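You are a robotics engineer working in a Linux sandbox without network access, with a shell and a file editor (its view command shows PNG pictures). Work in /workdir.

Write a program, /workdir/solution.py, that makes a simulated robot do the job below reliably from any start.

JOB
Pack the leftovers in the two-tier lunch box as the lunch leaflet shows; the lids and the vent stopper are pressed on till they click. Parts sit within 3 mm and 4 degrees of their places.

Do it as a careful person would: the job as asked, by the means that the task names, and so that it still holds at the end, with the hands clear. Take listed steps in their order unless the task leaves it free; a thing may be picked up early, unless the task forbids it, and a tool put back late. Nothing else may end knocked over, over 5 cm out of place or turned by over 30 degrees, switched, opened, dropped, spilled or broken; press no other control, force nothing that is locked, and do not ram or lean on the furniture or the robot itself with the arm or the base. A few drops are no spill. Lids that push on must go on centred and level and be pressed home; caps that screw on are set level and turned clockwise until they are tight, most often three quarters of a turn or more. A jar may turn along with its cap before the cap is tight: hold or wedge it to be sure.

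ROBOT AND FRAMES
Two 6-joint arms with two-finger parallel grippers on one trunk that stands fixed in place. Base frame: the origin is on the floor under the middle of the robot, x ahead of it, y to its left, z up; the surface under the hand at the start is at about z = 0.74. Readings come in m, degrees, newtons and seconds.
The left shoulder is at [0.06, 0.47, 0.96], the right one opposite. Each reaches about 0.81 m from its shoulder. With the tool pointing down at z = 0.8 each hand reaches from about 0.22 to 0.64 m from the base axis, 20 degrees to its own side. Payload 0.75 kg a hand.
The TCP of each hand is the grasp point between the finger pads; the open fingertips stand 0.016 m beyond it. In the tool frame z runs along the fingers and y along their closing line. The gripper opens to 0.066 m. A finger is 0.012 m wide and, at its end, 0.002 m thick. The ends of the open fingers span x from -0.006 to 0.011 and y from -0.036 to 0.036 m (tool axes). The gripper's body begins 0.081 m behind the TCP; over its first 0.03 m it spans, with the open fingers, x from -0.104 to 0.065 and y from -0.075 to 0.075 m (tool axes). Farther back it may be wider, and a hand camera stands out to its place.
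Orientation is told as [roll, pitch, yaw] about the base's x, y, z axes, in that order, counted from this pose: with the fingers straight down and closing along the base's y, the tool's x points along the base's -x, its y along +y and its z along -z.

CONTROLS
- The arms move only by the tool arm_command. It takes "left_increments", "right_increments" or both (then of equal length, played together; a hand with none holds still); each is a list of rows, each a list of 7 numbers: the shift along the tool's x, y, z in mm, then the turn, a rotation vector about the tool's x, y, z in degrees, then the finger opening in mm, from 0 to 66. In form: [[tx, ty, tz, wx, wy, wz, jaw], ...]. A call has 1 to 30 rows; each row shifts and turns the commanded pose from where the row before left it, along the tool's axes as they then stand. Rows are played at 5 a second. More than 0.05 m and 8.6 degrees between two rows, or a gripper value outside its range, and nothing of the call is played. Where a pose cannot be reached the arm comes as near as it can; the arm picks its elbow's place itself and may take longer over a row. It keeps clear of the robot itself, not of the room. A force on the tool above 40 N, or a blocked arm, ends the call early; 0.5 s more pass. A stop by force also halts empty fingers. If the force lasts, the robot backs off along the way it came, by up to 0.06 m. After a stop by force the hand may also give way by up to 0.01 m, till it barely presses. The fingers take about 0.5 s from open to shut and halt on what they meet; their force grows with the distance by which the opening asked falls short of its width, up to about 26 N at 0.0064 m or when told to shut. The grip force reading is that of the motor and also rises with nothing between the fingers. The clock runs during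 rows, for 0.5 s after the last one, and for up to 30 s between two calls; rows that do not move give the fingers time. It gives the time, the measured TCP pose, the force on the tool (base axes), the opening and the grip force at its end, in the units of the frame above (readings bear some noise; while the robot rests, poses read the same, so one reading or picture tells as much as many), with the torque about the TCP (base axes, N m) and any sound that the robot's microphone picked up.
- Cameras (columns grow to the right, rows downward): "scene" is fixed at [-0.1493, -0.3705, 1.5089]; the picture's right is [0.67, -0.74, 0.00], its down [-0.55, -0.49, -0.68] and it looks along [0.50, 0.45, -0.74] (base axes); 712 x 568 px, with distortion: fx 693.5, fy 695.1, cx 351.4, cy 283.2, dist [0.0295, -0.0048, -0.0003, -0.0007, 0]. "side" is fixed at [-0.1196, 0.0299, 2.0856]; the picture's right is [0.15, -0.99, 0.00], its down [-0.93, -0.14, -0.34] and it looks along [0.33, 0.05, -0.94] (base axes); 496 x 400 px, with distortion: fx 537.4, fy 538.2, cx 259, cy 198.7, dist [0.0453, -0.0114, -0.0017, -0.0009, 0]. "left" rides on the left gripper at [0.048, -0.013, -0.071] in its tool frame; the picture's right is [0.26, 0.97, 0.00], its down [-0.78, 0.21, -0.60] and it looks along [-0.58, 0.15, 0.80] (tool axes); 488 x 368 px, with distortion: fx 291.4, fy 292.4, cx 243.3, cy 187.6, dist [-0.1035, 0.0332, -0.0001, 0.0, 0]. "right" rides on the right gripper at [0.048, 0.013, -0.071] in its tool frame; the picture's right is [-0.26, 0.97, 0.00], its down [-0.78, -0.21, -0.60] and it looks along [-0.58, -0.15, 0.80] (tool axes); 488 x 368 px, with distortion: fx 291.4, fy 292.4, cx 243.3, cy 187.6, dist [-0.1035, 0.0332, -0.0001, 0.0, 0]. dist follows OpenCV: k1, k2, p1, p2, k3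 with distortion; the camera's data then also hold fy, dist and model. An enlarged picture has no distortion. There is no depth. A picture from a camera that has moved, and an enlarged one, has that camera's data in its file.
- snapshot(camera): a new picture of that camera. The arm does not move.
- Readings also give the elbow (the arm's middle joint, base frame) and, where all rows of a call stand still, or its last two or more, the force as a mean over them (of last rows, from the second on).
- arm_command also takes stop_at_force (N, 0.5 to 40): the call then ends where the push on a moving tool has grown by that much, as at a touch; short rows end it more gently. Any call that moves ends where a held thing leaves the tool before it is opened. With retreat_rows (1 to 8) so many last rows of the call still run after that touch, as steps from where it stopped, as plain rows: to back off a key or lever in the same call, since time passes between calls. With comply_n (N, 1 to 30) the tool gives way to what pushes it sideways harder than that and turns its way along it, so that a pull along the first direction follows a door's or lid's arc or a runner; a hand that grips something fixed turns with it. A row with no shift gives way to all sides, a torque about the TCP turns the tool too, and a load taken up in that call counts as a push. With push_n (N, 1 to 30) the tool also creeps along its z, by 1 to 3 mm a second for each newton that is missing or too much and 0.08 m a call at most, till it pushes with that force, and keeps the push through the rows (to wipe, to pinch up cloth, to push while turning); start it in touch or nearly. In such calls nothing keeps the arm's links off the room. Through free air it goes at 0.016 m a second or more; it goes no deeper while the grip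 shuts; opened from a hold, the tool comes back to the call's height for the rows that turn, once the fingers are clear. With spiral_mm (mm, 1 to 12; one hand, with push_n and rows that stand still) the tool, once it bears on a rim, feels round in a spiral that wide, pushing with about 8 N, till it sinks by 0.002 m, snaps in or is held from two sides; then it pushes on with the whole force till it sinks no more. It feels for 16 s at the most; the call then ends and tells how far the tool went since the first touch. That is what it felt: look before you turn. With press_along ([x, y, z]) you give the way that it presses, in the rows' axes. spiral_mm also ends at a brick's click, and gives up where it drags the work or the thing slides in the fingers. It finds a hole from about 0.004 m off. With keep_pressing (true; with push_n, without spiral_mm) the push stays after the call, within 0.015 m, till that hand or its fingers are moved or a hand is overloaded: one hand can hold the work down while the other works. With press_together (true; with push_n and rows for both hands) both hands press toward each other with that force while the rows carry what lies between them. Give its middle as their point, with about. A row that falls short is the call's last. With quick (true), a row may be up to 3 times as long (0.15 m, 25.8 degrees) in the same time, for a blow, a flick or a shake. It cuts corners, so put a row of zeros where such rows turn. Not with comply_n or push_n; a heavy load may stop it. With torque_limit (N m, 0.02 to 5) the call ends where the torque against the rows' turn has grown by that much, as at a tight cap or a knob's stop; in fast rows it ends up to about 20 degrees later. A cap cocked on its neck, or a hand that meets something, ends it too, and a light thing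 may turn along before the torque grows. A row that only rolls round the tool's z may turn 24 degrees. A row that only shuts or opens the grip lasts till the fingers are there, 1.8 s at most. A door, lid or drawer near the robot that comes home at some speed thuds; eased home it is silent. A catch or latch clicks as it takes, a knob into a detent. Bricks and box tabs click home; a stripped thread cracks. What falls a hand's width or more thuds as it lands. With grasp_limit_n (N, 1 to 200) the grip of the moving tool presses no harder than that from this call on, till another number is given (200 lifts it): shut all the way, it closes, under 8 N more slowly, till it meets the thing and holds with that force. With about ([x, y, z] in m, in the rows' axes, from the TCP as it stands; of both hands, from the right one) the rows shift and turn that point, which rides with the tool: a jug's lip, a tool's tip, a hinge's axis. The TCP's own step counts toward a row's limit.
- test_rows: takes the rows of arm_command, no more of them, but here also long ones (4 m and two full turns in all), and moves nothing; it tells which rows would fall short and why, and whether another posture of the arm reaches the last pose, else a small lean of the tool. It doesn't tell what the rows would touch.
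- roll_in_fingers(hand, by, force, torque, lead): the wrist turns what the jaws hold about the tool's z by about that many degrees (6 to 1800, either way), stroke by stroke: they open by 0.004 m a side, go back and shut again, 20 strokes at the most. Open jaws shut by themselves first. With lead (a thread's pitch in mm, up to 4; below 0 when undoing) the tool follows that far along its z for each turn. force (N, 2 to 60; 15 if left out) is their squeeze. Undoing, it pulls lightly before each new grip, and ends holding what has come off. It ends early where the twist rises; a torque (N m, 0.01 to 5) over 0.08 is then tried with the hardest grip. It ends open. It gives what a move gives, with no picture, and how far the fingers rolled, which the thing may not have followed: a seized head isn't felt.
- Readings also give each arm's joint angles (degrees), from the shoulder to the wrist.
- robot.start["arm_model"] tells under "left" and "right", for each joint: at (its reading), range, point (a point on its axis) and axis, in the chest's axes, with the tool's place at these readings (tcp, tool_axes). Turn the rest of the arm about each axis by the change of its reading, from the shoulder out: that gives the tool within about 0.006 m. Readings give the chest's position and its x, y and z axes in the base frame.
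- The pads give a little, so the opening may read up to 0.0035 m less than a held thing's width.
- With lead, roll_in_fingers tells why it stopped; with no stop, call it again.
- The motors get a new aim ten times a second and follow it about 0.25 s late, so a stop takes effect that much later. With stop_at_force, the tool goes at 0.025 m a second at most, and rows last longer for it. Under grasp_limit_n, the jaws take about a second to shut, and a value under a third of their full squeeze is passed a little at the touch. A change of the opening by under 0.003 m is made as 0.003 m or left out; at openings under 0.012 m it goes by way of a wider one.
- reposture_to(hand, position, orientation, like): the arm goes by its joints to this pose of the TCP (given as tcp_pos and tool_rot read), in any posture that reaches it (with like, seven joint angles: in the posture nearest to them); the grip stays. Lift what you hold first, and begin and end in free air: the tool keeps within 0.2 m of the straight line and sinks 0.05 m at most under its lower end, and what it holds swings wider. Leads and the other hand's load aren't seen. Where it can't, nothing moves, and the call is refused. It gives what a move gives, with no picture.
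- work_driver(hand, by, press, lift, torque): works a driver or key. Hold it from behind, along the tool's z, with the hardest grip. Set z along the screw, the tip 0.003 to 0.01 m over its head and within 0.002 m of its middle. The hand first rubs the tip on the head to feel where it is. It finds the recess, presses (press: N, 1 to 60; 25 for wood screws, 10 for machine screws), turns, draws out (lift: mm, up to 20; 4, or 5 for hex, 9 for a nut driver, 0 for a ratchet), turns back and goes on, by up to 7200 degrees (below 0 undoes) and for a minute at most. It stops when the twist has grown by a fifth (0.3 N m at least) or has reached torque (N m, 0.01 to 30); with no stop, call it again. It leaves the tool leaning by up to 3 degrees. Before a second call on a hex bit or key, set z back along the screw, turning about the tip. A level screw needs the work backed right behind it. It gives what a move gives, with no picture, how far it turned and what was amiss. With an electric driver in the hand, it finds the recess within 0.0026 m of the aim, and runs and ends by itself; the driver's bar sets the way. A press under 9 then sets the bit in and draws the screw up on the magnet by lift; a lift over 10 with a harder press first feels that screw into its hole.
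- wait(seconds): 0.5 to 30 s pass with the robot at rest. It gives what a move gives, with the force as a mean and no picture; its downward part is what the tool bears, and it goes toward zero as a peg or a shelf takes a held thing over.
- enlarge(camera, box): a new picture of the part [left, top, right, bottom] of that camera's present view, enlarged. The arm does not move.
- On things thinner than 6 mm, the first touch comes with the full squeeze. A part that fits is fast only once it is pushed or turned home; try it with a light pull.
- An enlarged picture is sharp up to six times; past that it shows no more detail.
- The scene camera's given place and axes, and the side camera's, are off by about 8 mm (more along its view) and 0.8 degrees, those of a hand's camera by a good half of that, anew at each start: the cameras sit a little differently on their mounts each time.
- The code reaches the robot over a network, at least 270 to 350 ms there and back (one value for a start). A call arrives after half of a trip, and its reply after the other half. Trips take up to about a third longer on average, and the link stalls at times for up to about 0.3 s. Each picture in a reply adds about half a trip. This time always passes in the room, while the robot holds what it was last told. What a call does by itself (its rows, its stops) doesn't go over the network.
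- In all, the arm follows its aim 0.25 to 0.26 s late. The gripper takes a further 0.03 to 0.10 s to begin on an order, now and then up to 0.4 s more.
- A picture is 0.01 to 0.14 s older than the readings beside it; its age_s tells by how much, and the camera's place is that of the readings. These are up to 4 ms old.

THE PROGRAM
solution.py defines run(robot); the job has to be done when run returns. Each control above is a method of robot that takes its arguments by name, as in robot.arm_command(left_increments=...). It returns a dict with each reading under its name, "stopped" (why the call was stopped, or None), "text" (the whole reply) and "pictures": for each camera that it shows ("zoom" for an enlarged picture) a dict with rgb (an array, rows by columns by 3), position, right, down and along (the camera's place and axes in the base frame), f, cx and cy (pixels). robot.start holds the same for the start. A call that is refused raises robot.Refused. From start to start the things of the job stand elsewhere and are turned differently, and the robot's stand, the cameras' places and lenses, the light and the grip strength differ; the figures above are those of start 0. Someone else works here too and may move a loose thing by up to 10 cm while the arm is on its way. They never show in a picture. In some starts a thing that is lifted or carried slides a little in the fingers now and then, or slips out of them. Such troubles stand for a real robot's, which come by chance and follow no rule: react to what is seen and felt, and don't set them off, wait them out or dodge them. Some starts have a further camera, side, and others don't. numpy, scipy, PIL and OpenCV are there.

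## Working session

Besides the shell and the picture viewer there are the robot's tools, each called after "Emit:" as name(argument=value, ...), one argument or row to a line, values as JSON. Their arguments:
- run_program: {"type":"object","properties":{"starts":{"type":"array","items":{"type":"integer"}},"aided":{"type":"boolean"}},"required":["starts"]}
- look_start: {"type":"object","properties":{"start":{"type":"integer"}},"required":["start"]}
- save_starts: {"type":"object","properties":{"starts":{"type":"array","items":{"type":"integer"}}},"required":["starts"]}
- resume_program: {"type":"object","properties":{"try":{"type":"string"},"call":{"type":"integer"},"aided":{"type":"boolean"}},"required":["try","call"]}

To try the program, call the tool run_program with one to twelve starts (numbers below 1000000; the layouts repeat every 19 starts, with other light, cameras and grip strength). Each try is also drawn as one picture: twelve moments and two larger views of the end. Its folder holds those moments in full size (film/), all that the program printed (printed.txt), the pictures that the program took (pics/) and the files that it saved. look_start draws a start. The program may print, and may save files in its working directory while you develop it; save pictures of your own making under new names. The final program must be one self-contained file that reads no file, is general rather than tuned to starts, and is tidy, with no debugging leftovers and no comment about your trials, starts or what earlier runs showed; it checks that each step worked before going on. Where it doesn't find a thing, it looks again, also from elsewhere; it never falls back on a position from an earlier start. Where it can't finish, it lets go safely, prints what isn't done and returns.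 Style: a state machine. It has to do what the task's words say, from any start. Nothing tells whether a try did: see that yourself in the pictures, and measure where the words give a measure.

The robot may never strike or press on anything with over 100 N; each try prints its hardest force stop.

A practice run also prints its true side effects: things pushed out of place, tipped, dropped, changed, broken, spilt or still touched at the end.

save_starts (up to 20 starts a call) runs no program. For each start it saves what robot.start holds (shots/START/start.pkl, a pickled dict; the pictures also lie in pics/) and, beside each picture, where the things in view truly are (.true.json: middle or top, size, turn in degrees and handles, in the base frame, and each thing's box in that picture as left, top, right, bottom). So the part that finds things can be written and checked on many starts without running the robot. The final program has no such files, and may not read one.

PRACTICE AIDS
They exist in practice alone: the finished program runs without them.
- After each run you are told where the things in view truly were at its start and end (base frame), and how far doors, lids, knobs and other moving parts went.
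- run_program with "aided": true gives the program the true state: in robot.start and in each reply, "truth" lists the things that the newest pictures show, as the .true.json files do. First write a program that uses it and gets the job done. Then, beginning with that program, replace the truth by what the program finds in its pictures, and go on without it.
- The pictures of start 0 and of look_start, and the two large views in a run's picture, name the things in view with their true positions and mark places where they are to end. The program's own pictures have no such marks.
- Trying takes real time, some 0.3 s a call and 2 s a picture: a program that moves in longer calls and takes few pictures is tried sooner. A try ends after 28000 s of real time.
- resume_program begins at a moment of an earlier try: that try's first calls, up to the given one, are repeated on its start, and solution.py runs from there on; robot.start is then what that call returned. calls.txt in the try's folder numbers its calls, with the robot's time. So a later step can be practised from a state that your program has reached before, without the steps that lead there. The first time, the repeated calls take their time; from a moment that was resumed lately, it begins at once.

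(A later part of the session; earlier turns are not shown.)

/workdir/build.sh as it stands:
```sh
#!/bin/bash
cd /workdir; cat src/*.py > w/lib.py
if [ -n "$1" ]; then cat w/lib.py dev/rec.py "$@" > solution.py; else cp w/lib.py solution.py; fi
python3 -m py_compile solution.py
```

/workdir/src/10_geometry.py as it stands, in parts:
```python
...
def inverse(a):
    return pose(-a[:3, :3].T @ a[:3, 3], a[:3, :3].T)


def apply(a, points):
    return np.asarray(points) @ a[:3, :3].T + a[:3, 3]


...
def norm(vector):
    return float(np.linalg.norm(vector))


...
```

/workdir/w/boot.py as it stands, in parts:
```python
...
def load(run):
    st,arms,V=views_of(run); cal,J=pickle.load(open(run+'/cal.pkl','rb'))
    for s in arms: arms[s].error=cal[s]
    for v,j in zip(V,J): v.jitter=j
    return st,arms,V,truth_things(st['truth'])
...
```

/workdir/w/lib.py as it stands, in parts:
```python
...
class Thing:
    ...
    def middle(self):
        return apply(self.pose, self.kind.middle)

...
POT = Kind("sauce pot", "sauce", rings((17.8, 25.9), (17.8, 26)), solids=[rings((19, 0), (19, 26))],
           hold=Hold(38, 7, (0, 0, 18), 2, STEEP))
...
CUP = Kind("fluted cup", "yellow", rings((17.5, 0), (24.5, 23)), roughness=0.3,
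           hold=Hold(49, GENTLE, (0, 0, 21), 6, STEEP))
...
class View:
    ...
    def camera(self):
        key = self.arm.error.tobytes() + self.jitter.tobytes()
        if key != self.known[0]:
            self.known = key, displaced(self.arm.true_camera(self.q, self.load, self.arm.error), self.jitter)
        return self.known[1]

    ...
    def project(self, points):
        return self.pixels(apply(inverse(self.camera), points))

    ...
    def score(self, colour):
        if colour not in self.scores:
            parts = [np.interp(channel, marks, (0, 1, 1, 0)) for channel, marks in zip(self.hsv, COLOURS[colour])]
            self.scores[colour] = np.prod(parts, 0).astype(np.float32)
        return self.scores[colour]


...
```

```bash
cd /workdir && cat src/40_vision.py src/50_survey.py src/55_scene.py
```

```text
# ---------------------------------------------------------------- seeing

# For each colour, the ranges of hue (degrees), saturation and brightness: score 0, 1, 1, 0 at the four marks.
ANY = (-999, -998, 998, 999)
COLOURS = {
    "teal": ((140, 160, 200, 215), (0.12, 0.35, 2, 3), (0.03, 0.08, 2, 3)),
    "cream": ((34, 39, 90, 120), (0.03, 0.08, 0.28, 0.42), (0.25, 0.4, 2, 3)),
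    "orange": ((5, 14, 28, 35), (0.48, 0.62, 2, 3), (0.1, 0.2, 2, 3)),
    "roast": ((5, 18, 39, 44), (0.3, 0.66, 2, 3), (0.05, 0.12, 2, 3)),
    "green": ((45, 58, 120, 150), (0.05, 0.2, 2, 3), (0.02, 0.06, 0.55, 0.8)),
    "rice": ((28, 36, 65, 90), (0.035, 0.1, 0.28, 0.42), (0.12, 0.25, 2, 3)),
    "sauce": ((38, 43, 65, 80), (0.2, 0.42, 2, 3), (0.25, 0.45, 2, 3)),
    "yellow": ((36, 43, 62, 75), (0.45, 0.62, 2, 3), (0.08, 0.15, 2, 3)),
    "pink": ((-55, -40, -8, 2), (0.25, 0.45, 2, 3), (0.15, 0.3, 2, 3)),
    "purple": ((-70, -45, 0, 14), (0.12, 0.28, 2, 3), (0.02, 0.06, 0.5, 0.7)),
    "plain": (ANY, (-2, -1, 0.15, 0.36), (0.12, 0.25, 2, 3)),
    "black": (ANY, ANY, (-2, -1, 0.15, 0.45)),
}


def sample(image, pixels, outside=0.0):
    pixels = np.asarray(pixels, np.float32)
    return cv2.remap(image, pixels[..., 0], pixels[..., 1], cv2.INTER_LINEAR, borderValue=outside)


def white_balance(pictures):
    """Gains that make the commonest near-grey of the pictures neutral."""
    pixels = np.vstack([picture["rgb"][::2, ::2].reshape(-1, 3) for picture in pictures]).astype(float)
    pixels = np.log(pixels[(pixels.max(1) < 245) & (pixels.min(1) > 60)])
    edges = np.arange(-0.18, 0.181, 0.006)
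    counts = np.histogram2d(pixels[:, 0] - pixels[:, 1], pixels[:, 2] - pixels[:, 1], (edges, edges))[0]
    red, blue = np.unravel_index(ndimage.gaussian_filter(counts, 2).argmax(), counts.shape)
    return np.exp(-np.array([edges[red] + 0.003, 0.0, edges[blue] + 0.003])).astype(np.float32)


class View:
    """A picture of a hand camera, with the arm's readings at the time."""

    def __init__(self, arm, picture, things=()):
        self.arm, self.gap, self.things = arm, arm.gap, things
        self.rgb = cv2.GaussianBlur(picture["rgb"].astype(np.float32) / 255, (0, 0), 0.7)
        self.focus, self.middle = picture["f"], np.array([picture["cx"], picture["cy"]])
        self.q = arm.solve(camera_pose(picture) @ inverse(arm.mount), arm.q)
        self.load = arm.gravity(self.q)
        self.jitter = np.zeros(6)
        self.scores, self.known = {}, (None, None)
        self.hidden = np.zeros(self.rgb.shape[:2], np.float32)

    def hide_fingers(self):
        mount = inverse(self.arm.mount @ small_pose(self.arm.error[10:]))
        for sign in (1, -1):
            for part in (finger(self.gap, sign, (0, 70)), carriage(self.gap, sign)):
                self.cover(self.pixels(apply(mount, part)), 2)

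    def cover(self, pixels, margin):
        hull = cv2.convexHull(np.clip(pixels, -9000, 9000).round().astype(np.int32))
        cv2.fillConvexPoly(self.hidden, hull, 1.0)
        cv2.polylines(self.hidden, [hull], True, 1.0, 2 * margin)

    def blocked(self, points, own):
        """Which points of the thing own lie behind other things."""
        behind = np.zeros(len(points), bool)
        for thing in self.things:
            if thing is own:
                continue
            ends = apply(inverse(thing.pose), np.vstack([points, self.camera[:3, 3]]))
            low, high, heights = ends.min(0), ends.max(0), ends @ DIRECTIONS.T
            rise = heights[-1] - heights[:-1] + 1e-12
            for least, most, offsets in thing.kind.solids:
                if np.all(least < high) and np.all(most > low):
                    crossing = (offsets - heights[:-1]) / rise
                    enters, leaves = np.where(rise < 0, crossing, -9).max(1), np.where(rise > 0, crossing, 1).min(1)
                    behind |= (enters > 0.02) & (enters < leaves)
        return behind

    @property
    def camera(self):
        key = self.arm.error.tobytes() + self.jitter.tobytes()
        if key != self.known[0]:
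            self.known = key, displaced(self.arm.true_camera(self.q, self.load, self.arm.error), self.jitter)
        return self.known[1]

    def pixels(self, local):
        return self.middle + self.focus * local[..., :2] / np.maximum(local[..., 2:], 1e-3)

    def project(self, points):
        return self.pixels(apply(inverse(self.camera), points))

    @cached_property
    def hsv(self):
        # A channel that is nearly clipped says little about the cast, and bright colours come out paler.
        gains = 1 + (self.arm.balance - 1) * np.clip((1 - self.rgb) / 0.15, 0, 1)
        hue, saturation, value = cv2.split(cv2.cvtColor(self.rgb * gains, cv2.COLOR_RGB2HSV))
        return (hue + 90) % 360 - 90, saturation / (1.55 - 0.8 * value), value

    def score(self, colour):
        if colour not in self.scores:
            parts = [np.interp(channel, marks, (0, 1, 1, 0)) for channel, marks in zip(self.hsv, COLOURS[colour])]
            self.scores[colour] = np.prod(parts, 0).astype(np.float32)
        return self.scores[colour]


def outline(view, parts, where, spacing=4.0):
    """Model points along the outline of some convex bodies in a view, with their pixels and outward normals."""
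    hulls, found = [], [np.empty((0, 8))]
    for points in parts:
        local = apply(inverse(view.camera) @ where, points)
        if local[:, 2].min() < 0.015:
            continue
        pixels = view.pixels(local)
        hull = cv2.convexHull(pixels.astype(np.float32), returnPoints=False).ravel()
        following = np.roll(hull, -1)
        sides = pixels[following] - pixels[hull]
        lengths = np.linalg.norm(sides, axis=1) + 1e-9
        normals = sides[:, ::-1] * (1, -1) / lengths[:, None]
        ends = np.cumsum(lengths)
        count = int(np.clip(ends[-1] / spacing, 24, 300))
        marks = (np.arange(count) + 0.5) * ends[-1] / count
        side = np.searchsorted(ends, marks)
        share = (1 - (ends[side] - marks) / lengths[side])[:, None]
        model = points[hull[side]] * (1 - share) + points[following[side]] * share
        found.append(np.c_[model, view.project(apply(where, model)), normals[side], np.full(count, len(hulls))])
        hulls.append((normals, (normals * pixels[hull]).sum(1)))
    found = np.vstack(found)
    for index, (normals, offsets) in enumerate(hulls):
        found = found[(found[:, 7] == index) | ((found[:, 3:5] @ normals.T - offsets).max(1) > 1.5)]
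    return found[:, :3], found[:, 3:5], found[:, 5:7]


class Sighting:
    """The edges of one thing in one view, sought within reach pixels of where it is expected."""

    def __init__(self, view, thing, reach):
        self.view, self.thing, self.swell = view, thing, 0.0
        points, pixels, normals = outline(view, thing.kind.parts, thing.pose)
        width = int(max(4, reach))
        steps = np.arange(-2 * reach - width, 2 * reach + width + 1) / 2
        lines = pixels[:, None] + steps[:, None] * normals[:, None]
        self.seen, self.visible = 0.0, 0
        self.points, self.normals, self.offsets = points[:0], normals[:0], np.empty(0)
        hidden = sample(view.hidden, lines, 1.0) > 0.1 if len(points) else np.True_
        if hidden.all():
            return
        profile = sample(view.score(thing.kind.colour), lines)
        sums = np.cumsum(profile, 1)
        drop = (2 * sums[:, width:-width] - sums[:, :-2 * width] - sums[:, 2 * width:]) / width
        drop[ndimage.maximum_filter1d(hidden, 7, 1)[:, width:-width]] = 0
        best = width + (drop * np.exp(-0.5 * (steps[width:-width] / reach) ** 2)).argmax(1)
        rows = np.arange(len(points))
        strength = drop[rows, best - width]
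        # The colours tell which edge it is; the steepest change of the picture tells just where it lies.
        slope = np.linalg.norm(np.gradient(sample(view.rgb, lines), axis=1), axis=2)
        near = slope ** 4 * np.exp(-0.5 * ((steps - steps[best, None] - 0.25) / 1.0) ** 2) + 1e-20
        shift = (near * steps).sum(1) / near.sum(1)
        visible = ~hidden[:, len(steps) // 2 - 3:len(steps) // 2 + 4].any(1)
        visible &= ~view.blocked(apply(thing.pose, points), thing)
        good = visible & (strength > 0.25)
        self.seen, self.visible = visible.mean(), visible.sum()
        self.points, self.normals = points[good], normals[good]
        self.offsets = (pixels[good] * normals[good]).sum(1) + shift[good]

    def misses(self):
        """Distance of each edge from the outline in pixels, the edge's place, and its pixels per metre there."""
        view = self.view
        world = apply(self.thing.pose, self.points)
        local = apply(inverse(view.camera), world)
        slant = (local[:, :2] * self.normals).sum(1) / local[:, 2]
        gradient = (np.c_[self.normals, -slant] * (view.focus / local[:, 2:])) @ view.camera[:3, :3].T
        return (view.pixels(local) * self.normals).sum(1) - self.offsets + self.swell, world, gradient

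    def noise(self, gradient, blur=1.0):
        return np.hypot(0.5 * blur, self.thing.kind.roughness * np.linalg.norm(gradient, axis=1).mean())

    def agreeing(self):
        """How many of the visible places on the outline have their edge close by."""
        if not len(self.points):
            return 0
        miss, _, gradient = self.misses()
        noise = self.noise(gradient)
        return int((np.abs(miss - self.swell + np.clip(self.swell, -2 * noise, 2 * noise)) < 2.5 * noise).sum())


def displaced(a, twist):
    """Pose a, shifted and turned about its own origin along the base axes."""
    return pose(a[:3, 3] + twist[:3], turn(twist[3:]) @ a[:3, :3])


class Belief:
    """Where a thing is expected, and by how much it may be off along and about the axes of a frame."""

    def __init__(self, thing, spread, frame=None):
        self.expected, self.spread = thing.pose, spread
        self.frame = pose(thing.middle) if frame is None else frame

    def offset(self, where):
        return difference(np.eye(4), inverse(self.frame) @ where @ inverse(self.expected) @ self.frame)

    def pose_at(self, offset):
        return self.frame @ small_pose(offset) @ inverse(self.frame) @ self.expected


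JITTER = np.r_[[0.3 * MM] * 3, [0.06 * DEG] * 3]


def adjust(sightings, beliefs, arms=(), blur=1.0, rounds=3):
    """Moves the things that have a belief, and the calibration of the arms, till the outlines lie on the edges."""
    sightings = [s for s in sightings if len(s.points) > 3]
    views = [view for view in dict.fromkeys(s.view for s in sightings) if view.arm in arms]
    views = views if len(views) > 1 else []
    columns, size = {}, 0
    for group, width in ((beliefs, 6), (arms, 16), (views, 6), (sightings, 1)):
        for member in group:
            columns[member] = np.arange(size, size + width)
            size += width
    for _ in range(rounds):
        spread, offset = np.ones(size), np.zeros(size)
        for thing, belief in beliefs.items():
            spread[columns[thing]], offset[columns[thing]] = belief.spread, belief.offset(thing.pose)
        for arm in arms:
            spread[columns[arm]], offset[columns[arm]] = arm.spread, arm.error - arm.expected
        for view in views:
            spread[columns[view]], offset[columns[view]] = JITTER, view.jitter
        levers = {view: view.arm.camera_levers(view.q, view.load) for view in {s.view for s in sightings}}
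        normal, pull = np.zeros((size, size)), np.zeros(size)
        for s in sightings:
            miss, world, gradient = s.misses()
            noise = s.noise(gradient, blur)
            spread[columns[s]], offset[columns[s]] = noise, s.swell
            parts = {s: np.ones((len(miss), 1))}
            if s.thing in beliefs:
                frame = beliefs[s.thing].frame
                pivot = apply(frame, offset[columns[s.thing]][:3])
                parts[s.thing] = np.c_[gradient @ frame[:3, :3], np.cross(world - pivot, gradient) @ frame[:3, :3]]
            moved = -np.c_[gradient, np.cross(world - s.view.camera[:3, 3], gradient)]
            if s.view in views:
                parts[s.view] = moved
            if s.view.arm in arms:
                parts[s.view.arm] = moved @ levers[s.view]
            jacobian, index = np.hstack(list(parts.values())), np.concatenate([columns[member] for member in parts])
            # Neighbouring edges err alike, so a long outline counts for less than its length.
            weight = min(1.0, 3 / np.sqrt(len(miss))) / (noise ** 2 + 0.5 * miss ** 2)
            normal[np.ix_(index, index)] += jacobian.T @ (jacobian * weight[:, None])
            pull[index] += jacobian.T @ (weight * miss)
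        spread = np.maximum(spread, 1e-9)
        step = -spread * np.linalg.solve(normal * np.outer(spread, spread) + np.eye(size),
                                         pull * spread + offset / spread)
        for thing, belief in beliefs.items():
            thing.pose = belief.pose_at((offset + step)[columns[thing]])
        for arm in arms:
            arm.error = arm.error + step[columns[arm]]
        for view in views:
            view.jitter += step[columns[view]]
        for s in sightings:
            s.swell += step[columns[s]][0]


def leeway(shift, height=0.0, yaw=0.0, tilt=0.0):
    """Spread of a pose from mm and degrees."""
    return np.r_[shift * MM, shift * MM, height * MM, tilt * DEG, tilt * DEG, yaw * DEG]


def agreement(sightings):
    """Share of the visible outline that lies on edges, and how many whole outlines are visible."""
    return (sum(s.agreeing() for s in sightings) / max(1, sum(s.visible for s in sightings)),
            sum(s.seen for s in sightings))


def fit(thing, views, spread, reaches=(12, 6, 3, 3), frame=None):
    """Draws a thing onto its edges and returns the agreement."""
    beliefs = {thing: Belief(thing, spread, frame)}
    for reach in reaches:
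        sightings = [Sighting(view, thing, reach) for view in views]
        adjust(sightings, beliefs, blur=max(1.0, reach / 3), rounds=2)
    return agreement(sightings)


def patches(views, kind, rest, middle, radius):
    """Places near middle where the views show a patch of a kind's colour and shape, the clearest first."""
    points = apply(rest, kind.points)
    size = np.ptp(points[:, :2], axis=0)
    cell = float(np.clip(np.sqrt(size.prod()) / 16, 2 * MM, 10 * MM))
    half = int(norm(size) / 2 / cell) + 5
    ticks = np.arange(-int(radius / cell) - half, int(radius / cell) + half + 1) * cell
    wide = np.linalg.norm(points[:, :2], axis=1)
    level = points[wide > 0.97 * wide.max(), 2]
    grid = np.stack(np.meshgrid(middle[0] + ticks, middle[1] + ticks, middle[2] + (level.mean() + level.max()) / 2),
                    -1)[:, :, 0]
    colour, weight = np.zeros((2, *grid.shape[:2]), np.float32)
    for view in views:
        ray = view.camera[:3, 3] - grid
        steep = np.clip(3 * (ray[..., 2] / np.linalg.norm(ray, axis=2) - 0.45), 0, 1).astype(np.float32)
        pixels = view.project(grid)
        clear = steep * (1 - sample(view.hidden, pixels, 1.0))
        colour += clear * sample(view.score(kind.colour), pixels)
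        weight += clear
    known = (weight > 0.05).astype(np.float32)
    colour = known * colour / np.maximum(weight, 0.05)
    yaws = np.arange(0, np.pi, max(4 * DEG, 3 * cell / size.max())) if kind.period else np.zeros(1)
    responses = []
    for yaw in yaws:
        inner = np.zeros((2 * half + 1,) * 2, np.uint8)
        corners = (points @ turn(UP * yaw).T)[:, :2] / cell + half
        cv2.fillConvexPoly(inner, cv2.convexHull(corners.round().astype(np.int32)), 1)
        ring = cv2.dilate(inner, cv2.getStructuringElement(cv2.MORPH_ELLIPSE, (9, 9))) - inner
        means = []
        for mask in (inner, ring):
            kernel = (mask / mask.sum()).astype(np.float32)
            share = cv2.filter2D(known, -1, kernel)
            means.append((cv2.filter2D(colour, -1, kernel) / np.maximum(share, 0.01), share))
        responses.append((means[0][0] - means[1][0]) * np.clip(2 * np.minimum(means[0][1], means[1][1]) - 0.2, 0, 1))
    response = np.max(responses, 0)
    peak = (response == ndimage.maximum_filter(response, int(max(size.min(), 25 * MM) / cell) | 1)) & (response > 0.15)
    peak &= np.linalg.norm(grid[..., :2] - middle[:2], axis=2) <= radius
    order = sorted(zip(*np.nonzero(peak)), key=lambda at: -response[at])
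    return [flat_pose(*grid[at][:2], middle[2], yaws[np.argmax([r[at] for r in responses])]) @ rest for at in order]


# ---------------------------------------------------------------- calibration

TABLE_MIDDLE = np.array([0.45, 0.1, TABLE_Z + 3 * MM])
TABLE_RADIUS = 0.68


def calibrate_mount(arm, pictures):
    """Finds how the camera sits on the hand from the outline of the open fingers; tells whether it fits."""
    view = View(arm, dict(pictures[-1], rgb=np.max([picture["rgb"] for picture in pictures], 0)))
    fingers = Thing(Kind("fingers", "black", [finger(arm.gap, 1), finger(arm.gap, -1)]), arm.true_tool(view.q))
    firmness = 1 / np.r_[arm.ERROR_SPREAD[10:], 0.3] ** 2
    for depth in (0, -12 * MM, 12 * MM):
        arm.error[10:] = 0, 0, depth, 0, 0, 0
        for reach in (28, 24, 16, 10, 6, 4, 3, 3):
            sighting = Sighting(view, fingers, reach)
            for _ in range(3):
                miss, world, gradient = sighting.misses()
                moved = -np.c_[gradient, np.cross(world - view.camera[:3, 3], gradient)]
                jacobian = np.c_[moved @ np.kron(np.eye(2), view.camera[:3, :3]), np.ones(len(miss))]
                weight = 0.3 / ((reach / 6) ** 2 + 0.5 * miss ** 2)
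                step = -np.linalg.solve(jacobian.T @ (jacobian * weight[:, None]) + np.diag(firmness),
                                        jacobian.T @ (weight * miss) + firmness * np.r_[arm.error[10:], sighting.swell])
                arm.error[10:] += step[:6]
                sighting.swell += step[6]
        if sighting.agreeing() > 0.57 * sighting.visible:
            arm.expected[10:] = arm.error[10:]
            arm.spread[10:] = leeway(0.2, 0.3, 0.15, 0.1)
            return True
    return False


def landmarks_in(view):
    """Sightings of the small things that cannot be mistaken, even with the camera's place in doubt."""
    found = []
    for kind in (POT_LID, PLUM, SPINACH, CUP):
        for where in patches([view], kind, np.eye(4), TABLE_MIDDLE, TABLE_RADIUS)[:3]:
            thing = Thing(kind, where)
            quality, seen = fit(thing, [view], leeway(10, 10), (8, 4, 3))
            if quality > 0.7 and seen > 0.6 and abs(thing.pose[2, 3] - TABLE_MIDDLE[2]) < 35 * MM:
                found.append(Sighting(view, thing, 3))
    return found


def rough_calibration(views):
    """Calibrates the arms view by view, matching the landmarks of each with those seen before."""
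    beliefs, sightings = {}, []
    for view in views:
        fresh = landmarks_in(view)
        for s in fresh:
            ray = s.thing.pose[:3, 3] - view.camera[:3, 3]
            s.thing.pose = shifted(s.thing.pose, ray * (TABLE_MIDDLE[2] - s.thing.pose[2, 3]) / ray[2])
        pairs = [(s, thing, (thing.pose - s.thing.pose)[:2, 3]) for s in fresh for thing in beliefs
                 if thing.kind is s.thing.kind and norm((thing.pose - s.thing.pose)[:2, 3]) < 55 * MM]
        votes = [[(s, thing) for s, thing, other in pairs if norm(other - shift) < 18 * MM]
                 for shift in sorted((pair[2] for pair in pairs), key=norm)]
        for s, thing in max(votes, key=len, default=[]):
            s.thing = thing
        for s in fresh:
            beliefs.setdefault(s.thing, Belief(s.thing, leeway(100, 2)))
        sightings += fresh
        for blur in (20, 5, 1.5):
            adjust(sightings, beliefs, {s.view.arm for s in sightings}, blur, 2)
    return sightings


# ---------------------------------------------------------------- the scene

INVENTORY = {POT_LID: 2, PLUM: 2, SPINACH: 2, CUP: 2, LOWER_TIER: 1, BOX_LID: 1, UPPER_TIER: 1, CHICKEN: 2, POT: 2,
             RICE: 2, DIVIDER: 2, STOPPER: 1, TRAY: 1, MAT: 1, LEAFLET: 1}
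FIXTURES = (TRAY, MAT, LEAFLET, DECK)
MARGINS = {LEAFLET: 6 * MM, DECK: 6 * MM}


class Scene:
    """What stands on the table, as far as it has been seen."""

    def __init__(self):
        self.things = [Thing(DECK, np.eye(4))]

    def all_of(self, *kinds):
        return [thing for thing in self.things if thing.kind in kinds]

    def lacking(self):
        return [kind for kind, count in INVENTORY.items() for _ in range(count - len(self.all_of(kind)))]

    def under(self, point, own=None):
        """The topmost tray or tier that has a point over its floor, or None."""
        basins = [thing for thing in self.things if thing.kind.floor and thing is not own
                  and np.all(np.abs(apply(inverse(thing.pose), point)[:2]) < thing.kind.size[:2] / 2)
                  and thing.pose[2, 3] < point[2]]
        return max(basins, key=lambda thing: thing.pose[2, 3], default=None)

    def ground(self, point, own=None):
        basin = self.under(point, own)
        return basin.pose[2, 3] + basin.kind.floor if basin else TABLE_Z

    def set_on_ground(self, thing):
        ground = TABLE_Z if thing.kind in FIXTURES else self.ground(thing.middle, thing)
        thing.pose = raised(thing.pose, ground - thing.points[:, 2].min())

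    def clearance(self, points, ignore=(), limit=12 * MM):
        """Distance from each point to the nearest thing, up to limit."""
        flat = points.reshape(-1, 3)
        room = np.minimum(flat[:, 2] - TABLE_Z + FLOOR_SLACK, limit)
        low, high = flat.min(0) - 2 * limit, flat.max(0) + 2 * limit
        for thing in self.things:
            corners = thing.points
            if thing in ignore or np.any(corners.min(0) > high) or np.any(corners.max(0) < low):
                continue
            local, margin = apply(inverse(thing.pose), flat), MARGINS.get(thing.kind, 0.0)
            for least, most, offsets in thing.kind.solids:
                near = np.all((local > least - limit - margin) & (local < most + limit + margin), 1)
                room[near] = np.minimum(room[near], (local[near] @ DIRECTIONS.T - offsets).max(1) - margin)
        return room.reshape(points.shape[:-1])

    def taken(self, thing, own):
        """Whether a find is only a part of something that is known already."""
        for other in self.things:
            if other is not own and other.kind.colour == thing.kind.colour:
                local = apply(inverse(other.pose), thing.middle)
                if np.all(np.abs(local[:2]) < other.kind.size[:2] / 2 + 3 * MM) and abs(local[2]) < 60 * MM:
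                    return True
        return False

    def locate(self, kind, views, middle=TABLE_MIDDLE, radius=TABLE_RADIUS, own=None):
        """Things of a kind that the views show near middle, and that are not known otherwise; the surest first."""
        finds = []
        for rest in kind.rests:
            lying = tilt_of(rest) > 1
            turns = 8 if lying and not kind.period else 2 if kind.period == 2 * np.pi else 1
            wide = int(np.clip(kind.size[0] / (10 * MM), 8, 24))
            for where in patches(views, kind, rest, middle, radius)[:6]:
                if self.taken(Thing(kind, where), own):
                    continue
                trials = []
                for yaw in np.arange(turns) * 2 * np.pi / turns:
                    centre = apply(where, kind.middle)
                    thing = Thing(kind, pose(centre, turn(UP * yaw)) @ shifted(where, -centre))
                    quality, seen = fit(thing, views, leeway(wide, 2, 15), (wide, wide // 2, 4, 3))
                    trials.append((quality * min(1.0, 0.5 + seen), thing))
                finds.append(max(trials, key=lambda trial: trial[0]))
        return sorted(finds, key=lambda find: -find[0])
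```

```bash
cd /workdir && cat dev/rec.py dev/e4.py dev/e5.py w/data.py w/boot.py w/t13.py w/cu.py w/mont.py; cat w/o1; ls runs | tr '\n' ' '
```

```text
import pickle, time as _time
class Recorder:
    def __init__(s,robot):
        s._r=robot; s.start=robot.start; s.Refused=robot.Refused; s.log=[]; s.n=0; s.truth=robot.start.get('truth'); s.t0=_time.time()
    def __getattr__(s,name):
        def call(**k):
            r=getattr(s._r,name)(**k); s.n+=1
            if r.get('truth'): s.truth=r['truth']
            s.log.append((name,k,{a:b for a,b in r.items() if a!='pictures'},bool(r.get('pictures'))))
            return r
        return call
    def save(s): pickle.dump((s.start,s.log),open('log.pkl','wb'))
LOGF=open('dev.txt','w')
def dbg(*a):
    print(*a,file=LOGF,flush=True)
np.set_printoptions(precision=2,suppress=True,linewidth=220)
def run(robot):
    robot=Recorder(robot)
    try: exp(robot)
    finally: robot.save()
def P(x,y,z,yaw=0,pitch=0,roll=0): return pose((x,y,z),tool_rotation(yaw*DEG,pitch*DEG,roll*DEG))
FULL=[0,0,488,368]
LOOK={'right':[(.38,-.32,1.06,0,20),(.33,-.12,1.06,0,15),(.30,-.04,.98,90,10),(.30,-.08,.92,30,5),(.38,-.08,.97,-90,10),(.46,-.20,1.02,-165,15),(.46,-.25,.96,-20,5)],
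      'left':[(.33,.02,1.05,-35,20),(.30,.03,.97,-90,10),(.34,.04,.92,-60,0),(.34,.20,1.06,0,15),(.45,.20,1.02,-165,15),(.38,.46,1.06,0,20),(.38,.26,.97,90,10),(.42,.52,.96,-60,10)]}
def exp(robot):
    A={s:Arm(robot,s) for s in ('left','right')}
    for s,sg in(('left',1),('right',-1)):
        A[s].reposture(P(0.28,0.5*sg,1.12,0,10))
    for s in ('right','left'):
        a=A[s]
        for v in LOOK[s]:
            v=P(*v)
            try:
                a.move(v,step=40*MM); d=difference(a.tool,v); dbg(s,'move',d[:3]*1e3,d[3:]/DEG,a.q/DEG)
            except Interrupted as e: dbg('int',e); a.reposture(a.tool); continue
            except OutOfReach as e: dbg('oor'); continue
            robot.enlarge(camera=s,box=FULL)
        a.move(P(0.28,0.5*(1 if s=='left' else -1),1.12,0,10),step=40*MM)
def P(x,y,z,yaw=0,pitch=0,roll=0): return pose((x,y,z),tool_rotation(yaw*DEG,pitch*DEG,roll*DEG))
FULL=[0,0,488,368]
LOOK={'right':[(.38,-.26,1.06,0,20),(.33,-.12,1.06,0,15),(.30,-.04,.98,90,10),(.30,-.08,.92,30,5),(.38,-.08,.97,-90,10),(.46,-.20,1.02,-165,15),(.46,-.20,.96,-10,5)],
      'left':[(.33,.08,1.04,-60,15),(.30,.03,.97,-90,10),(.34,.04,.92,-60,0),(.34,.20,1.06,0,15),(.45,.20,1.02,-165,15),(.38,.42,1.06,0,20),(.38,.26,.97,90,10),(.42,.52,.96,-60,10)]}
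KN={'lower lunch box tier':LOWER_TIER,'upper lunch box tier':UPPER_TIER,'divider':DIVIDER,'leftover chicken piece':CHICKEN,'leftover spinach clump':SPINACH,'rice ball':RICE,'sauce pot':POT,'fluted cup':CUP,'small plum':PLUM}
def exp(robot):
    A={s:Arm(robot,s) for s in ('left','right')}
    park=lambda s:P(0.28,0.5*(1 if s=='left' else -1),1.12,0,10)
    for s in A: A[s].reposture(park(s))
    robot.snapshot(camera='side') if 'side' in robot.start['pictures'] else robot.snapshot(camera='scene')
    tr={(t['name'],tuple(t['centre'])):t for t in robot.truth+robot.start['truth']}.values()
    V=[]
    for s in ('right','left'):
        a=A[s]; pics=[]; vs=[]
        for v in LOOK[s]:
            a.move(P(*v),step=40*MM); pics.append(robot.enlarge(camera=s,box=FULL)['pictures']['zoom']); vs.append(View(a,pics[-1]))
        a.balance=white_balance(pics); dbg(calibrate_mount(a,pics))
        for v in vs: v.hide_fingers()
        V+=vs; a.move(park(s),step=40*MM)
    rough_calibration(V)
    T=[Thing(KN[t['name']],flat_pose(*t['centre'][:2],t['foot_top_z'][0],t['yaw']*DEG+(np.pi/2 if t['name']=='divider' else 0))) for t in tr if not t['tilt']]
    pri={t:(t.pose.copy(),np.r_[.4*MM,.4*MM,0,0,0,.4*DEG]) for t in T}
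    for reach in (20,12,6,3,3):
        S=[Sighting(v,t,reach) for v in V for t in T if t.kind in (LOWER_TIER,PLUM,SPINACH,CUP,CHICKEN)]; S=[s for s in S if s.seen>.3 and len(s.points)>.4*s.visible]
        adjust(S,pri,list(A.values()),blur=reach/3)
    for a in A.values(): dbg(a.side,a.error[:6]/DEG,a.error[6:10]/DEG,a.error[10:13]*1e3,a.error[13:]/DEG)
    pickle.dump({s:a.error for s,a in A.items()},open('cal.pkl','wb'))
    def find(kind):
        best=[]
        for w in patches(V,kind,np.eye(4),TABLE_MIDDLE,TABLE_RADIUS)[:6]:
            t=Thing(kind,w); q=fit(t,V,leeway(10,2,10)); best.append((q[0],t)); dbg(kind.name,w[:3,3],q)
        return max(best,key=lambda b:b[0])[1]
    jobs=[]
    def first(kind): return [t for t in T if t.kind is kind][0]
    def shot(s,name,point,size,dirs):
        a=A[s]
        for yaw,off in dirs:
            dist=0.2 if off<50 else 0.24
            rot=tool_rotation(yaw*DEG,(36-off)*DEG); cam=pose((0,0,0),rot)@a.mount
            ray=cam[:3,:3]@np.array([0,-.1,1]); tool=pose(point-ray*dist-cam[:3,3],rot)
            try:
                a.move(raised(a.tool,max(0,.93-a.tool[2,3])),raised(tool,max(0,.93-tool[2,3])),tool,step=40*MM)
            except OutOfReach: dbg('oor',name,yaw,off); continue
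            c=a.true_camera(a.q,a.gravity(a.q),a.error); l=apply(inverse(c),point); u=np.array([243,187])+291*l[:2]/l[2]; h=max(34,291*size/2/l[2])
            robot.enlarge(camera=s,box=[int(max(0,u[0]-h*1.3)),int(max(0,u[1]-h)),int(min(488,u[0]+h*1.3)),int(min(368,u[1]+h))]); dbg('shot',robot.n,name,point,yaw,off)
    D=[(0,5),(0,62),(90,62),(-90,40)]
    st=find(STOPPER); lying=[t for t in tr if t['tilt']]
    shot('right','stopper',st.pose[:3,3]+UP*.01,.04,D+[(170,62),(-80,66)])
    if not lying and st.pose[1,3]>-.30:
        shot('right','pink',find(POT_LID).pose[:3,3]+UP*.005,.06,D)
        for k in (POT,CUP,PLUM,RICE,SPINACH,CHICKEN): shot('right',k.name,[t for t in T if t.kind is k][k in (POT,CUP,SPINACH)].pose[:3,3]+UP*.012,k.size[0]*1.25,[(0,5),(0,64),(80,64)])
    A['right'].move(raised(A['right'].tool,.1),park('right'))
    for t in lying: shot('left','lying',np.array(t['centre']),.12,[(0,5),(0,55),(-90,60),(90,60),(170,50)])
    if not lying and st.pose[1,3]>-.30:
        lid=find(BOX_LID); shot('left','lid',lid.pose[:3,3]+UP*.02,.08,[(0,5),(-90,55),(90,50),(170,45)])
        shot('left','lidcorner',apply(lid.pose,(0,0,0))+(-.06,.09,.008),.05,[(-90,66),(-135,60)])
        d=first(DIVIDER).pose[:3,3]; shot('left','div',d+(0,0,.018),.12,[(0,5),(-90,55)]); shot('left','divend',d+(.06,0,.018),.05,[(-170,62),(-90,62),(0,40)])
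        u=first(UPPER_TIER).pose[:3,3]; shot('left','uprib',u+(.063,0,.03),.06,[(0,45),(0,5)]); shot('left','upfoot',u+(.0,.098,.01),.07,[(-90,55)])
        u=first(LOWER_TIER).pose[:3,3]; shot('left','lorib',u+(.063,0,.03),.06,[(0,45),(0,5)])
    a=A['left']
    for v in ((.40,.55,1.0,-70,-25),(.42,.3,1.0,-170,-10),(.4,.2,1.05,0,-20)):
        a.move(raised(a.tool,max(0,.95-a.tool[2,3])),P(*v)); robot.enlarge(camera='left',box=FULL)
import sys,pickle,json,glob,os; sys.path.insert(0,'/workdir/w')
from lib import *
from plot import *
np.set_printoptions(precision=2,suppress=True,linewidth=220)
class R: pass
def pictures(run):
    """start, arms, list of (side, picture dict, reply, kwargs, call index)"""
    st,log=pickle.load(open(run+'/log.pkl','rb')); r=R(); r.start=st; arms={s:Arm(r,s) for s in('left','right')}
    files=[f for f in sorted(glob.glob(run+'/pics/*.png'),key=lambda f:int(os.path.basename(f).split('_')[0])) if not os.path.basename(f).startswith('000')]; out=[]; last=st; n=0
    for i,(name,k,rep,p) in enumerate(log):
        if 'left_tcp_pos' in rep: last=rep
        if p:
            f=files[n]; n+=1; j=json.load(open(f[:-3]+'json')); j['rgb']=cv2.imread(f)[:,:,::-1].copy(); j['file']=f; j['truth']=rep.get('truth'); out.append((k['camera'],j,last,k,i))
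    return st,arms,out
KN={'lower lunch box tier':LOWER_TIER,'upper lunch box tier':UPPER_TIER,'divider':DIVIDER,'leftover chicken piece':CHICKEN,'leftover spinach clump':SPINACH,'rice ball':RICE,'sauce pot':POT,'fluted cup':CUP,'small plum':PLUM}
def truth_things(tr):
    return [Thing(KN[t['name']],flat_pose(*t['centre'][:2],t['foot_top_z'][0],t['yaw']*DEG+(np.pi/2 if t['name']=='divider' else 0))) for t in tr if t['name'] in KN and not t['tilt']]
def views_of(run,full=True,mount=True):
    st,arms,P=pictures(run); V=[]
    for s,a in arms.items():
        pp=[p for p in P if p[0]==s and (not full or p[3].get('box')==[0,0,488,368])]
        if pp: a.balance=white_balance([p[1] for p in pp[:8]])
        if pp and mount: a.take(pp[5][2]); a.fs=calibrate_mount(a,[p[1] for p in pp[:6]])
        for _,j,rep,k,i in pp: a.take(rep); v=View(a,j); v.hide_fingers(); v.file=j['file']; v.truth=j['truth']; v.index=i; V.append(v)
    return st,arms,V
def draw(v,things,scale=1.0,sight=(),hid=True):
    im=(v.rgb[:,:,::-1]**.8*255).astype(np.uint8).copy()
    if hid: im[v.hidden>0]//=2; im[v.hidden>0,0]+=50
    im=cv2.resize(im,None,fx=scale,fy=scale,interpolation=cv2.INTER_CUBIC)
    for t in things:
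        for p in outline(v,t.kind.parts,t.pose)[1]:
            if abs(p).max()<2000: cv2.circle(im,tuple(int(round(x)) for x in ((p+.5)*scale-.5)*8),int(8*.9),(0,0,255),-1,cv2.LINE_AA,3)
    for s in sight:
        if s.view is v and len(s.points):
            px=v.project(apply(s.thing.pose,s.points)); e=px+s.normals*(s.offsets-(px*s.normals).sum(1))[:,None]
            for p in e: cv2.circle(im,tuple(int(round(x)) for x in ((p+.5)*scale-.5)*8),int(8*.7),(255,0,0),-1,cv2.LINE_AA,3)
    return im
from data import *
def boot(run):
    st,arms,V=views_of(run); rough_calibration(V)
    _,log=pickle.load(open(run+'/log.pkl','rb')); tr={}
    for t in st['truth']+[t for l in log for t in (l[2].get('truth') or [])]: tr[t['name'],tuple(t['centre'])]=t
    T=truth_things(st['truth']); pri={t:Belief(t,leeway(.3,0,.3)) for t in T}
    for reach in (20,12,8,5,3,3):
        S=[Sighting(v,t,reach) for v in V for t in T if t.kind in (LOWER_TIER,PLUM,SPINACH,CUP) or reach<9 and t.kind in(POT,UPPER_TIER,DIVIDER)]; S=[s for s in S if s.seen>.3 and len(s.points)>.4*s.visible]
        adjust(S,pri,list(arms.values()),blur=reach/3)
    pickle.dump(({s:a.error for s,a in arms.items()},[v.jitter for v in V]),open(run+'/cal.pkl','wb'))
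    print(run,len(T),len(S),[round(np.mean([norm(v.jitter[:3]) for v in V if v.arm is a])*1e3,2) for a in arms.values()])
def load(run):
    st,arms,V=views_of(run); cal,J=pickle.load(open(run+'/cal.pkl','rb'))
    for s in arms: arms[s].error=cal[s]
    for v,j in zip(V,J): v.jitter=j
    return st,arms,V,truth_things(st['truth'])
if __name__=='__main__':
    for r in sys.argv[1:]: boot(r)
from boot import *
import time
for run in sys.argv[1:]:
    st,arms,V=views_of(run); rough_calibration(V); sc=Scene(); T=truth_things(st['truth']); print(run)
    for v in V: v.things=sc.things
    for kind,n in INVENTORY.items():
        t0=time.time(); F=sc.locate(kind,V); out=[]
        for q,t in F:
            if sc.taken(t,None): continue
            d=min([norm((t.pose-u.pose)[:2,3]) for u in T if u.kind is kind],default=-1e-3)*1e3
            ok=len(sc.all_of(kind))<n
            if ok: sc.things.append(t)
            out.append(('%.2f'%q)+('[%.0f%s]'%(d,'L' if tilt_of(t.pose)>1 else '') if ok else ''))
        print('  ',kind.name,'%.1fs'%(time.time()-t0),*out[:4],end=';')
    print()
    pickle.dump([(t.kind.name,t.pose) for t in sc.things],open(run+'/scene.pkl','wb'))
from data import *
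import re
def closeups(run):
    st,arms,P=pictures(run); cal=pickle.load(open(run+'/cal.pkl','rb')); names={}
    for l in open(run+'/dev.txt'):
        m=re.match(r'shot (\d+) (.*) \[.*\] (\S+) (\S+)',l)
        if m: names[int(m[1])-1]=m[2]
    out=[]; V=[]
    for s,a in arms.items(): a.error=cal[s]; a.balance=white_balance([p[1] for p in P if p[0]==s][:7])
    for s,j,rep,k,i in P:
        if s not in arms: continue
        a=arms[s]; a.take(rep); v=View(a,j); v.file=j['file']; v.name=names.get(i,'survey'); v.hide_fingers(); out.append(v)
    return st,arms,out
if __name__=='__main__':
    from mont import mont
    vs=[v for r in sys.argv[2:] for v in closeups(r)[2] if re.fullmatch(sys.argv[1],v.name)]
    mont([v.file for v in vs],'w/a.png',5,.66,[f'{i} {v.name}' for i,v in enumerate(vs)])
import sys, cv2, numpy as np
def mont(files,out,cols,scale=1.0,labels=None):
    ims=[cv2.imread(f) for f in files]
    ims=[cv2.resize(i,None,fx=scale,fy=scale,interpolation=cv2.INTER_AREA if scale<1 else cv2.INTER_CUBIC) for i in ims]
    h=max(i.shape[0] for i in ims); w=max(i.shape[1] for i in ims)
    rows=(len(ims)+cols-1)//cols
    M=np.zeros((rows*h,cols*w,3),np.uint8)
    for k,i in enumerate(ims):
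        i=i.copy()
        cv2.putText(i,(labels[k] if labels else files[k][-28:]),(3,14),0,0.45,(0,0,0),3)
        cv2.putText(i,(labels[k] if labels else files[k][-28:]),(3,14),0,0.45,(255,255,255),1)
        M[k//cols*h:k//cols*h+i.shape[0],k%cols*w:k%cols*w+i.shape[1]]=i
    cv2.imwrite(out,M)
if __name__=='__main__':
    mont(sys.argv[4:],sys.argv[1],int(sys.argv[2]),float(sys.argv[3]))
runs/013_start0
   pot lid 0.4s 0.99[-1] 0.98[-1] 0.15 0.14;   plum 0.6s 0.99[2] 0.97[2];   spinach clump 0.7s 1.00[2] 0.99[1] 0.58 0.40;   fluted cup 0.4s 0.87[1] 0.64[2] 0.22 0.21;   lower tier 0.4s 0.76[1] 0.50 0.06 0.05;   lid 0.2s 0.98[-1] 0.04;   upper tier 0.5s 0.77[3] 0.12 0.11 0.09;   chicken piece 1.4s 0.99[1] 0.97[1] 0.32 0.31;   sauce pot 0.7s 0.98[1] 0.88[1] 0.52 0.52;   rice ball 0.5s 0.95[2] 0.83[2] 0.49 0.46;   divider 3.0s 0.87[3] 0.78[3] 0.61 0.43;   vent stopper 1.5s 1.00[-1] 0.40 0.34;   tray 0.7s 0.99[-1] 0.84 0.55;   mat 0.6s 0.99[-1] 0.55 0.33;   leaflet 2.6s 0.87[-1] 0.76 0.25 0.21;
runs/013_start2
   pot lid 0.4s 0.96[-1] 0.94[-1] 0.15 0.08;   plum 0.6s 0.99[5] 0.99[4] 0.15 0.05;   spinach clump 0.6s 0.99[3] 0.97[4] 0.32 0.31;   fluted cup 0.4s 0.92[3] 0.82[5] 0.29 0.18;   lower tier 0.4s 0.67[3] 0.60 0.08 0.05;   lid 0.3s 0.93[-1] 0.20 0.16;   upper tier 0.5s 0.67[1] 0.26 0.20 0.14;   chicken piece 1.3s 0.95[3] 0.95[3] 0.29 0.26;   sauce pot 0.6s 0.97[3] 0.94[4] 0.35 0.28;   rice ball 0.5s 0.79[5] 0.76[4] 0.41 0.36;   divider 3.1s 0.70[2] 0.65[255L] 0.32 0.25;   vent stopper 2.2s 0.88[-1L] 0.56 0.55 0.50;   tray 0.8s 0.99[-1] 0.69 0.14 0.08;   mat 0.6s 0.92[-1] 0.14 0.14;   leaflet 2.5s 0.91[-1] 0.71 0.37 0.28;
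runs/013_start3
   pot lid 0.4s 0.99[-1] 0.94[-1] 0.23 0.21;   plum 0.5s 0.98[4] 0.97[4];   spinach clump 0.5s 1.00[4] 0.99[3];   fluted cup 0.4s 0.60[6] 0.50[3] 0.21 0.20;   lower tier 0.4s 0.66[3] 0.50 0.09 0.07;   lid 0.2s 0.95[-1] 0.06;   upper tier 0.5s 0.74[5] 0.17 0.08 0.07;   chicken piece 1.3s 0.99[3] 0.95[3] 0.39 0.29;   sauce pot 0.6s 0.98[4] 0.86[4] 0.79 0.75;   rice ball 0.5s 0.88[3] 0.85[3] 0.39 0.38;   divider 2.9s 0.86[2] 0.80[4] 0.66 0.47;   vent stopper 1.7s 0.97[-1L] 0.33 0.27;   tray 0.9s 0.97[-1] 0.54 0.37 0.29;   mat 0.8s 0.97[-1] 0.55 0.36 0.18;   leaflet 2.4s 0.90[-1] 0.66 0.28 0.28;
002_start3 003_start3 004_start0 005_start0 006_start0 007_start13 007_start5 008_start11 008_start18 008_start2 008_start4 008_start7 008_start9 009_start0 009_start5 010_start0 010_start5 011_start0 011_start5 012_start0 013_start0 013_start11 013_start12 013_start16 013_start18 013_start2 013_start3 013_start4 013_start7 013_start9 014_start0 014_start2 014_start3 
```

View /workdir/start0/pics/000_scene.png

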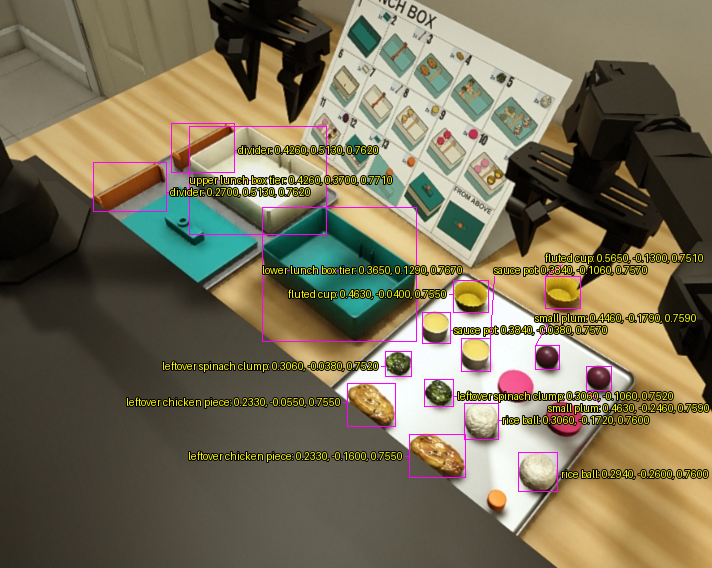

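```bash
cd /workdir && ./build.sh && cat > w/t14.py <<'E'
from boot import *
tiles=[]
for run in ['runs/013_start3','runs/013_start11','runs/013_start7']:
    st,arms,V,T=load(run)
    for kind in (CUP,POT):
        t=[t for t in T if t.kind is kind][0]
        vs=sorted(V,key=lambda v:norm(v.camera[:3,3]-t.middle)); n=0
        for v in vs:
            p=v.project(t.middle[None])[0]; l=apply(inverse(v.camera),t.middle)
            h=int(v.focus*0.042/l[2])
            if l[2]<0 or p[0]<h or p[1]<h or p[0]>488-h or p[1]>368-h or v.hidden[int(p[1]),int(p[0])]: continue
            sl=np.s_[int(p[1])-h:int(p[1])+h,int(p[0])-h:int(p[0])+h]
            im=(v.rgb[:,:,::-1]*255).astype(np.uint8)[sl]; sc=np.repeat((v.score(kind.colour)*255).astype(np.uint8)[sl][...,None],3,2)
            tiles.append(np.hstack([cv2.resize(x,(150,150),interpolation=cv2.INTER_CUBIC) for x in (im,sc)])); n+=1
            if n==4: break
        while n<4: tiles.append(np.zeros((150,300,3),np.uint8)); n+=1
cv2.imwrite('w/a.png',np.vstack([np.hstack(tiles[i:i+4]) for i in range(0,len(tiles),4)]))
E
python3 w/t14.py
```

```text
(no output)
```

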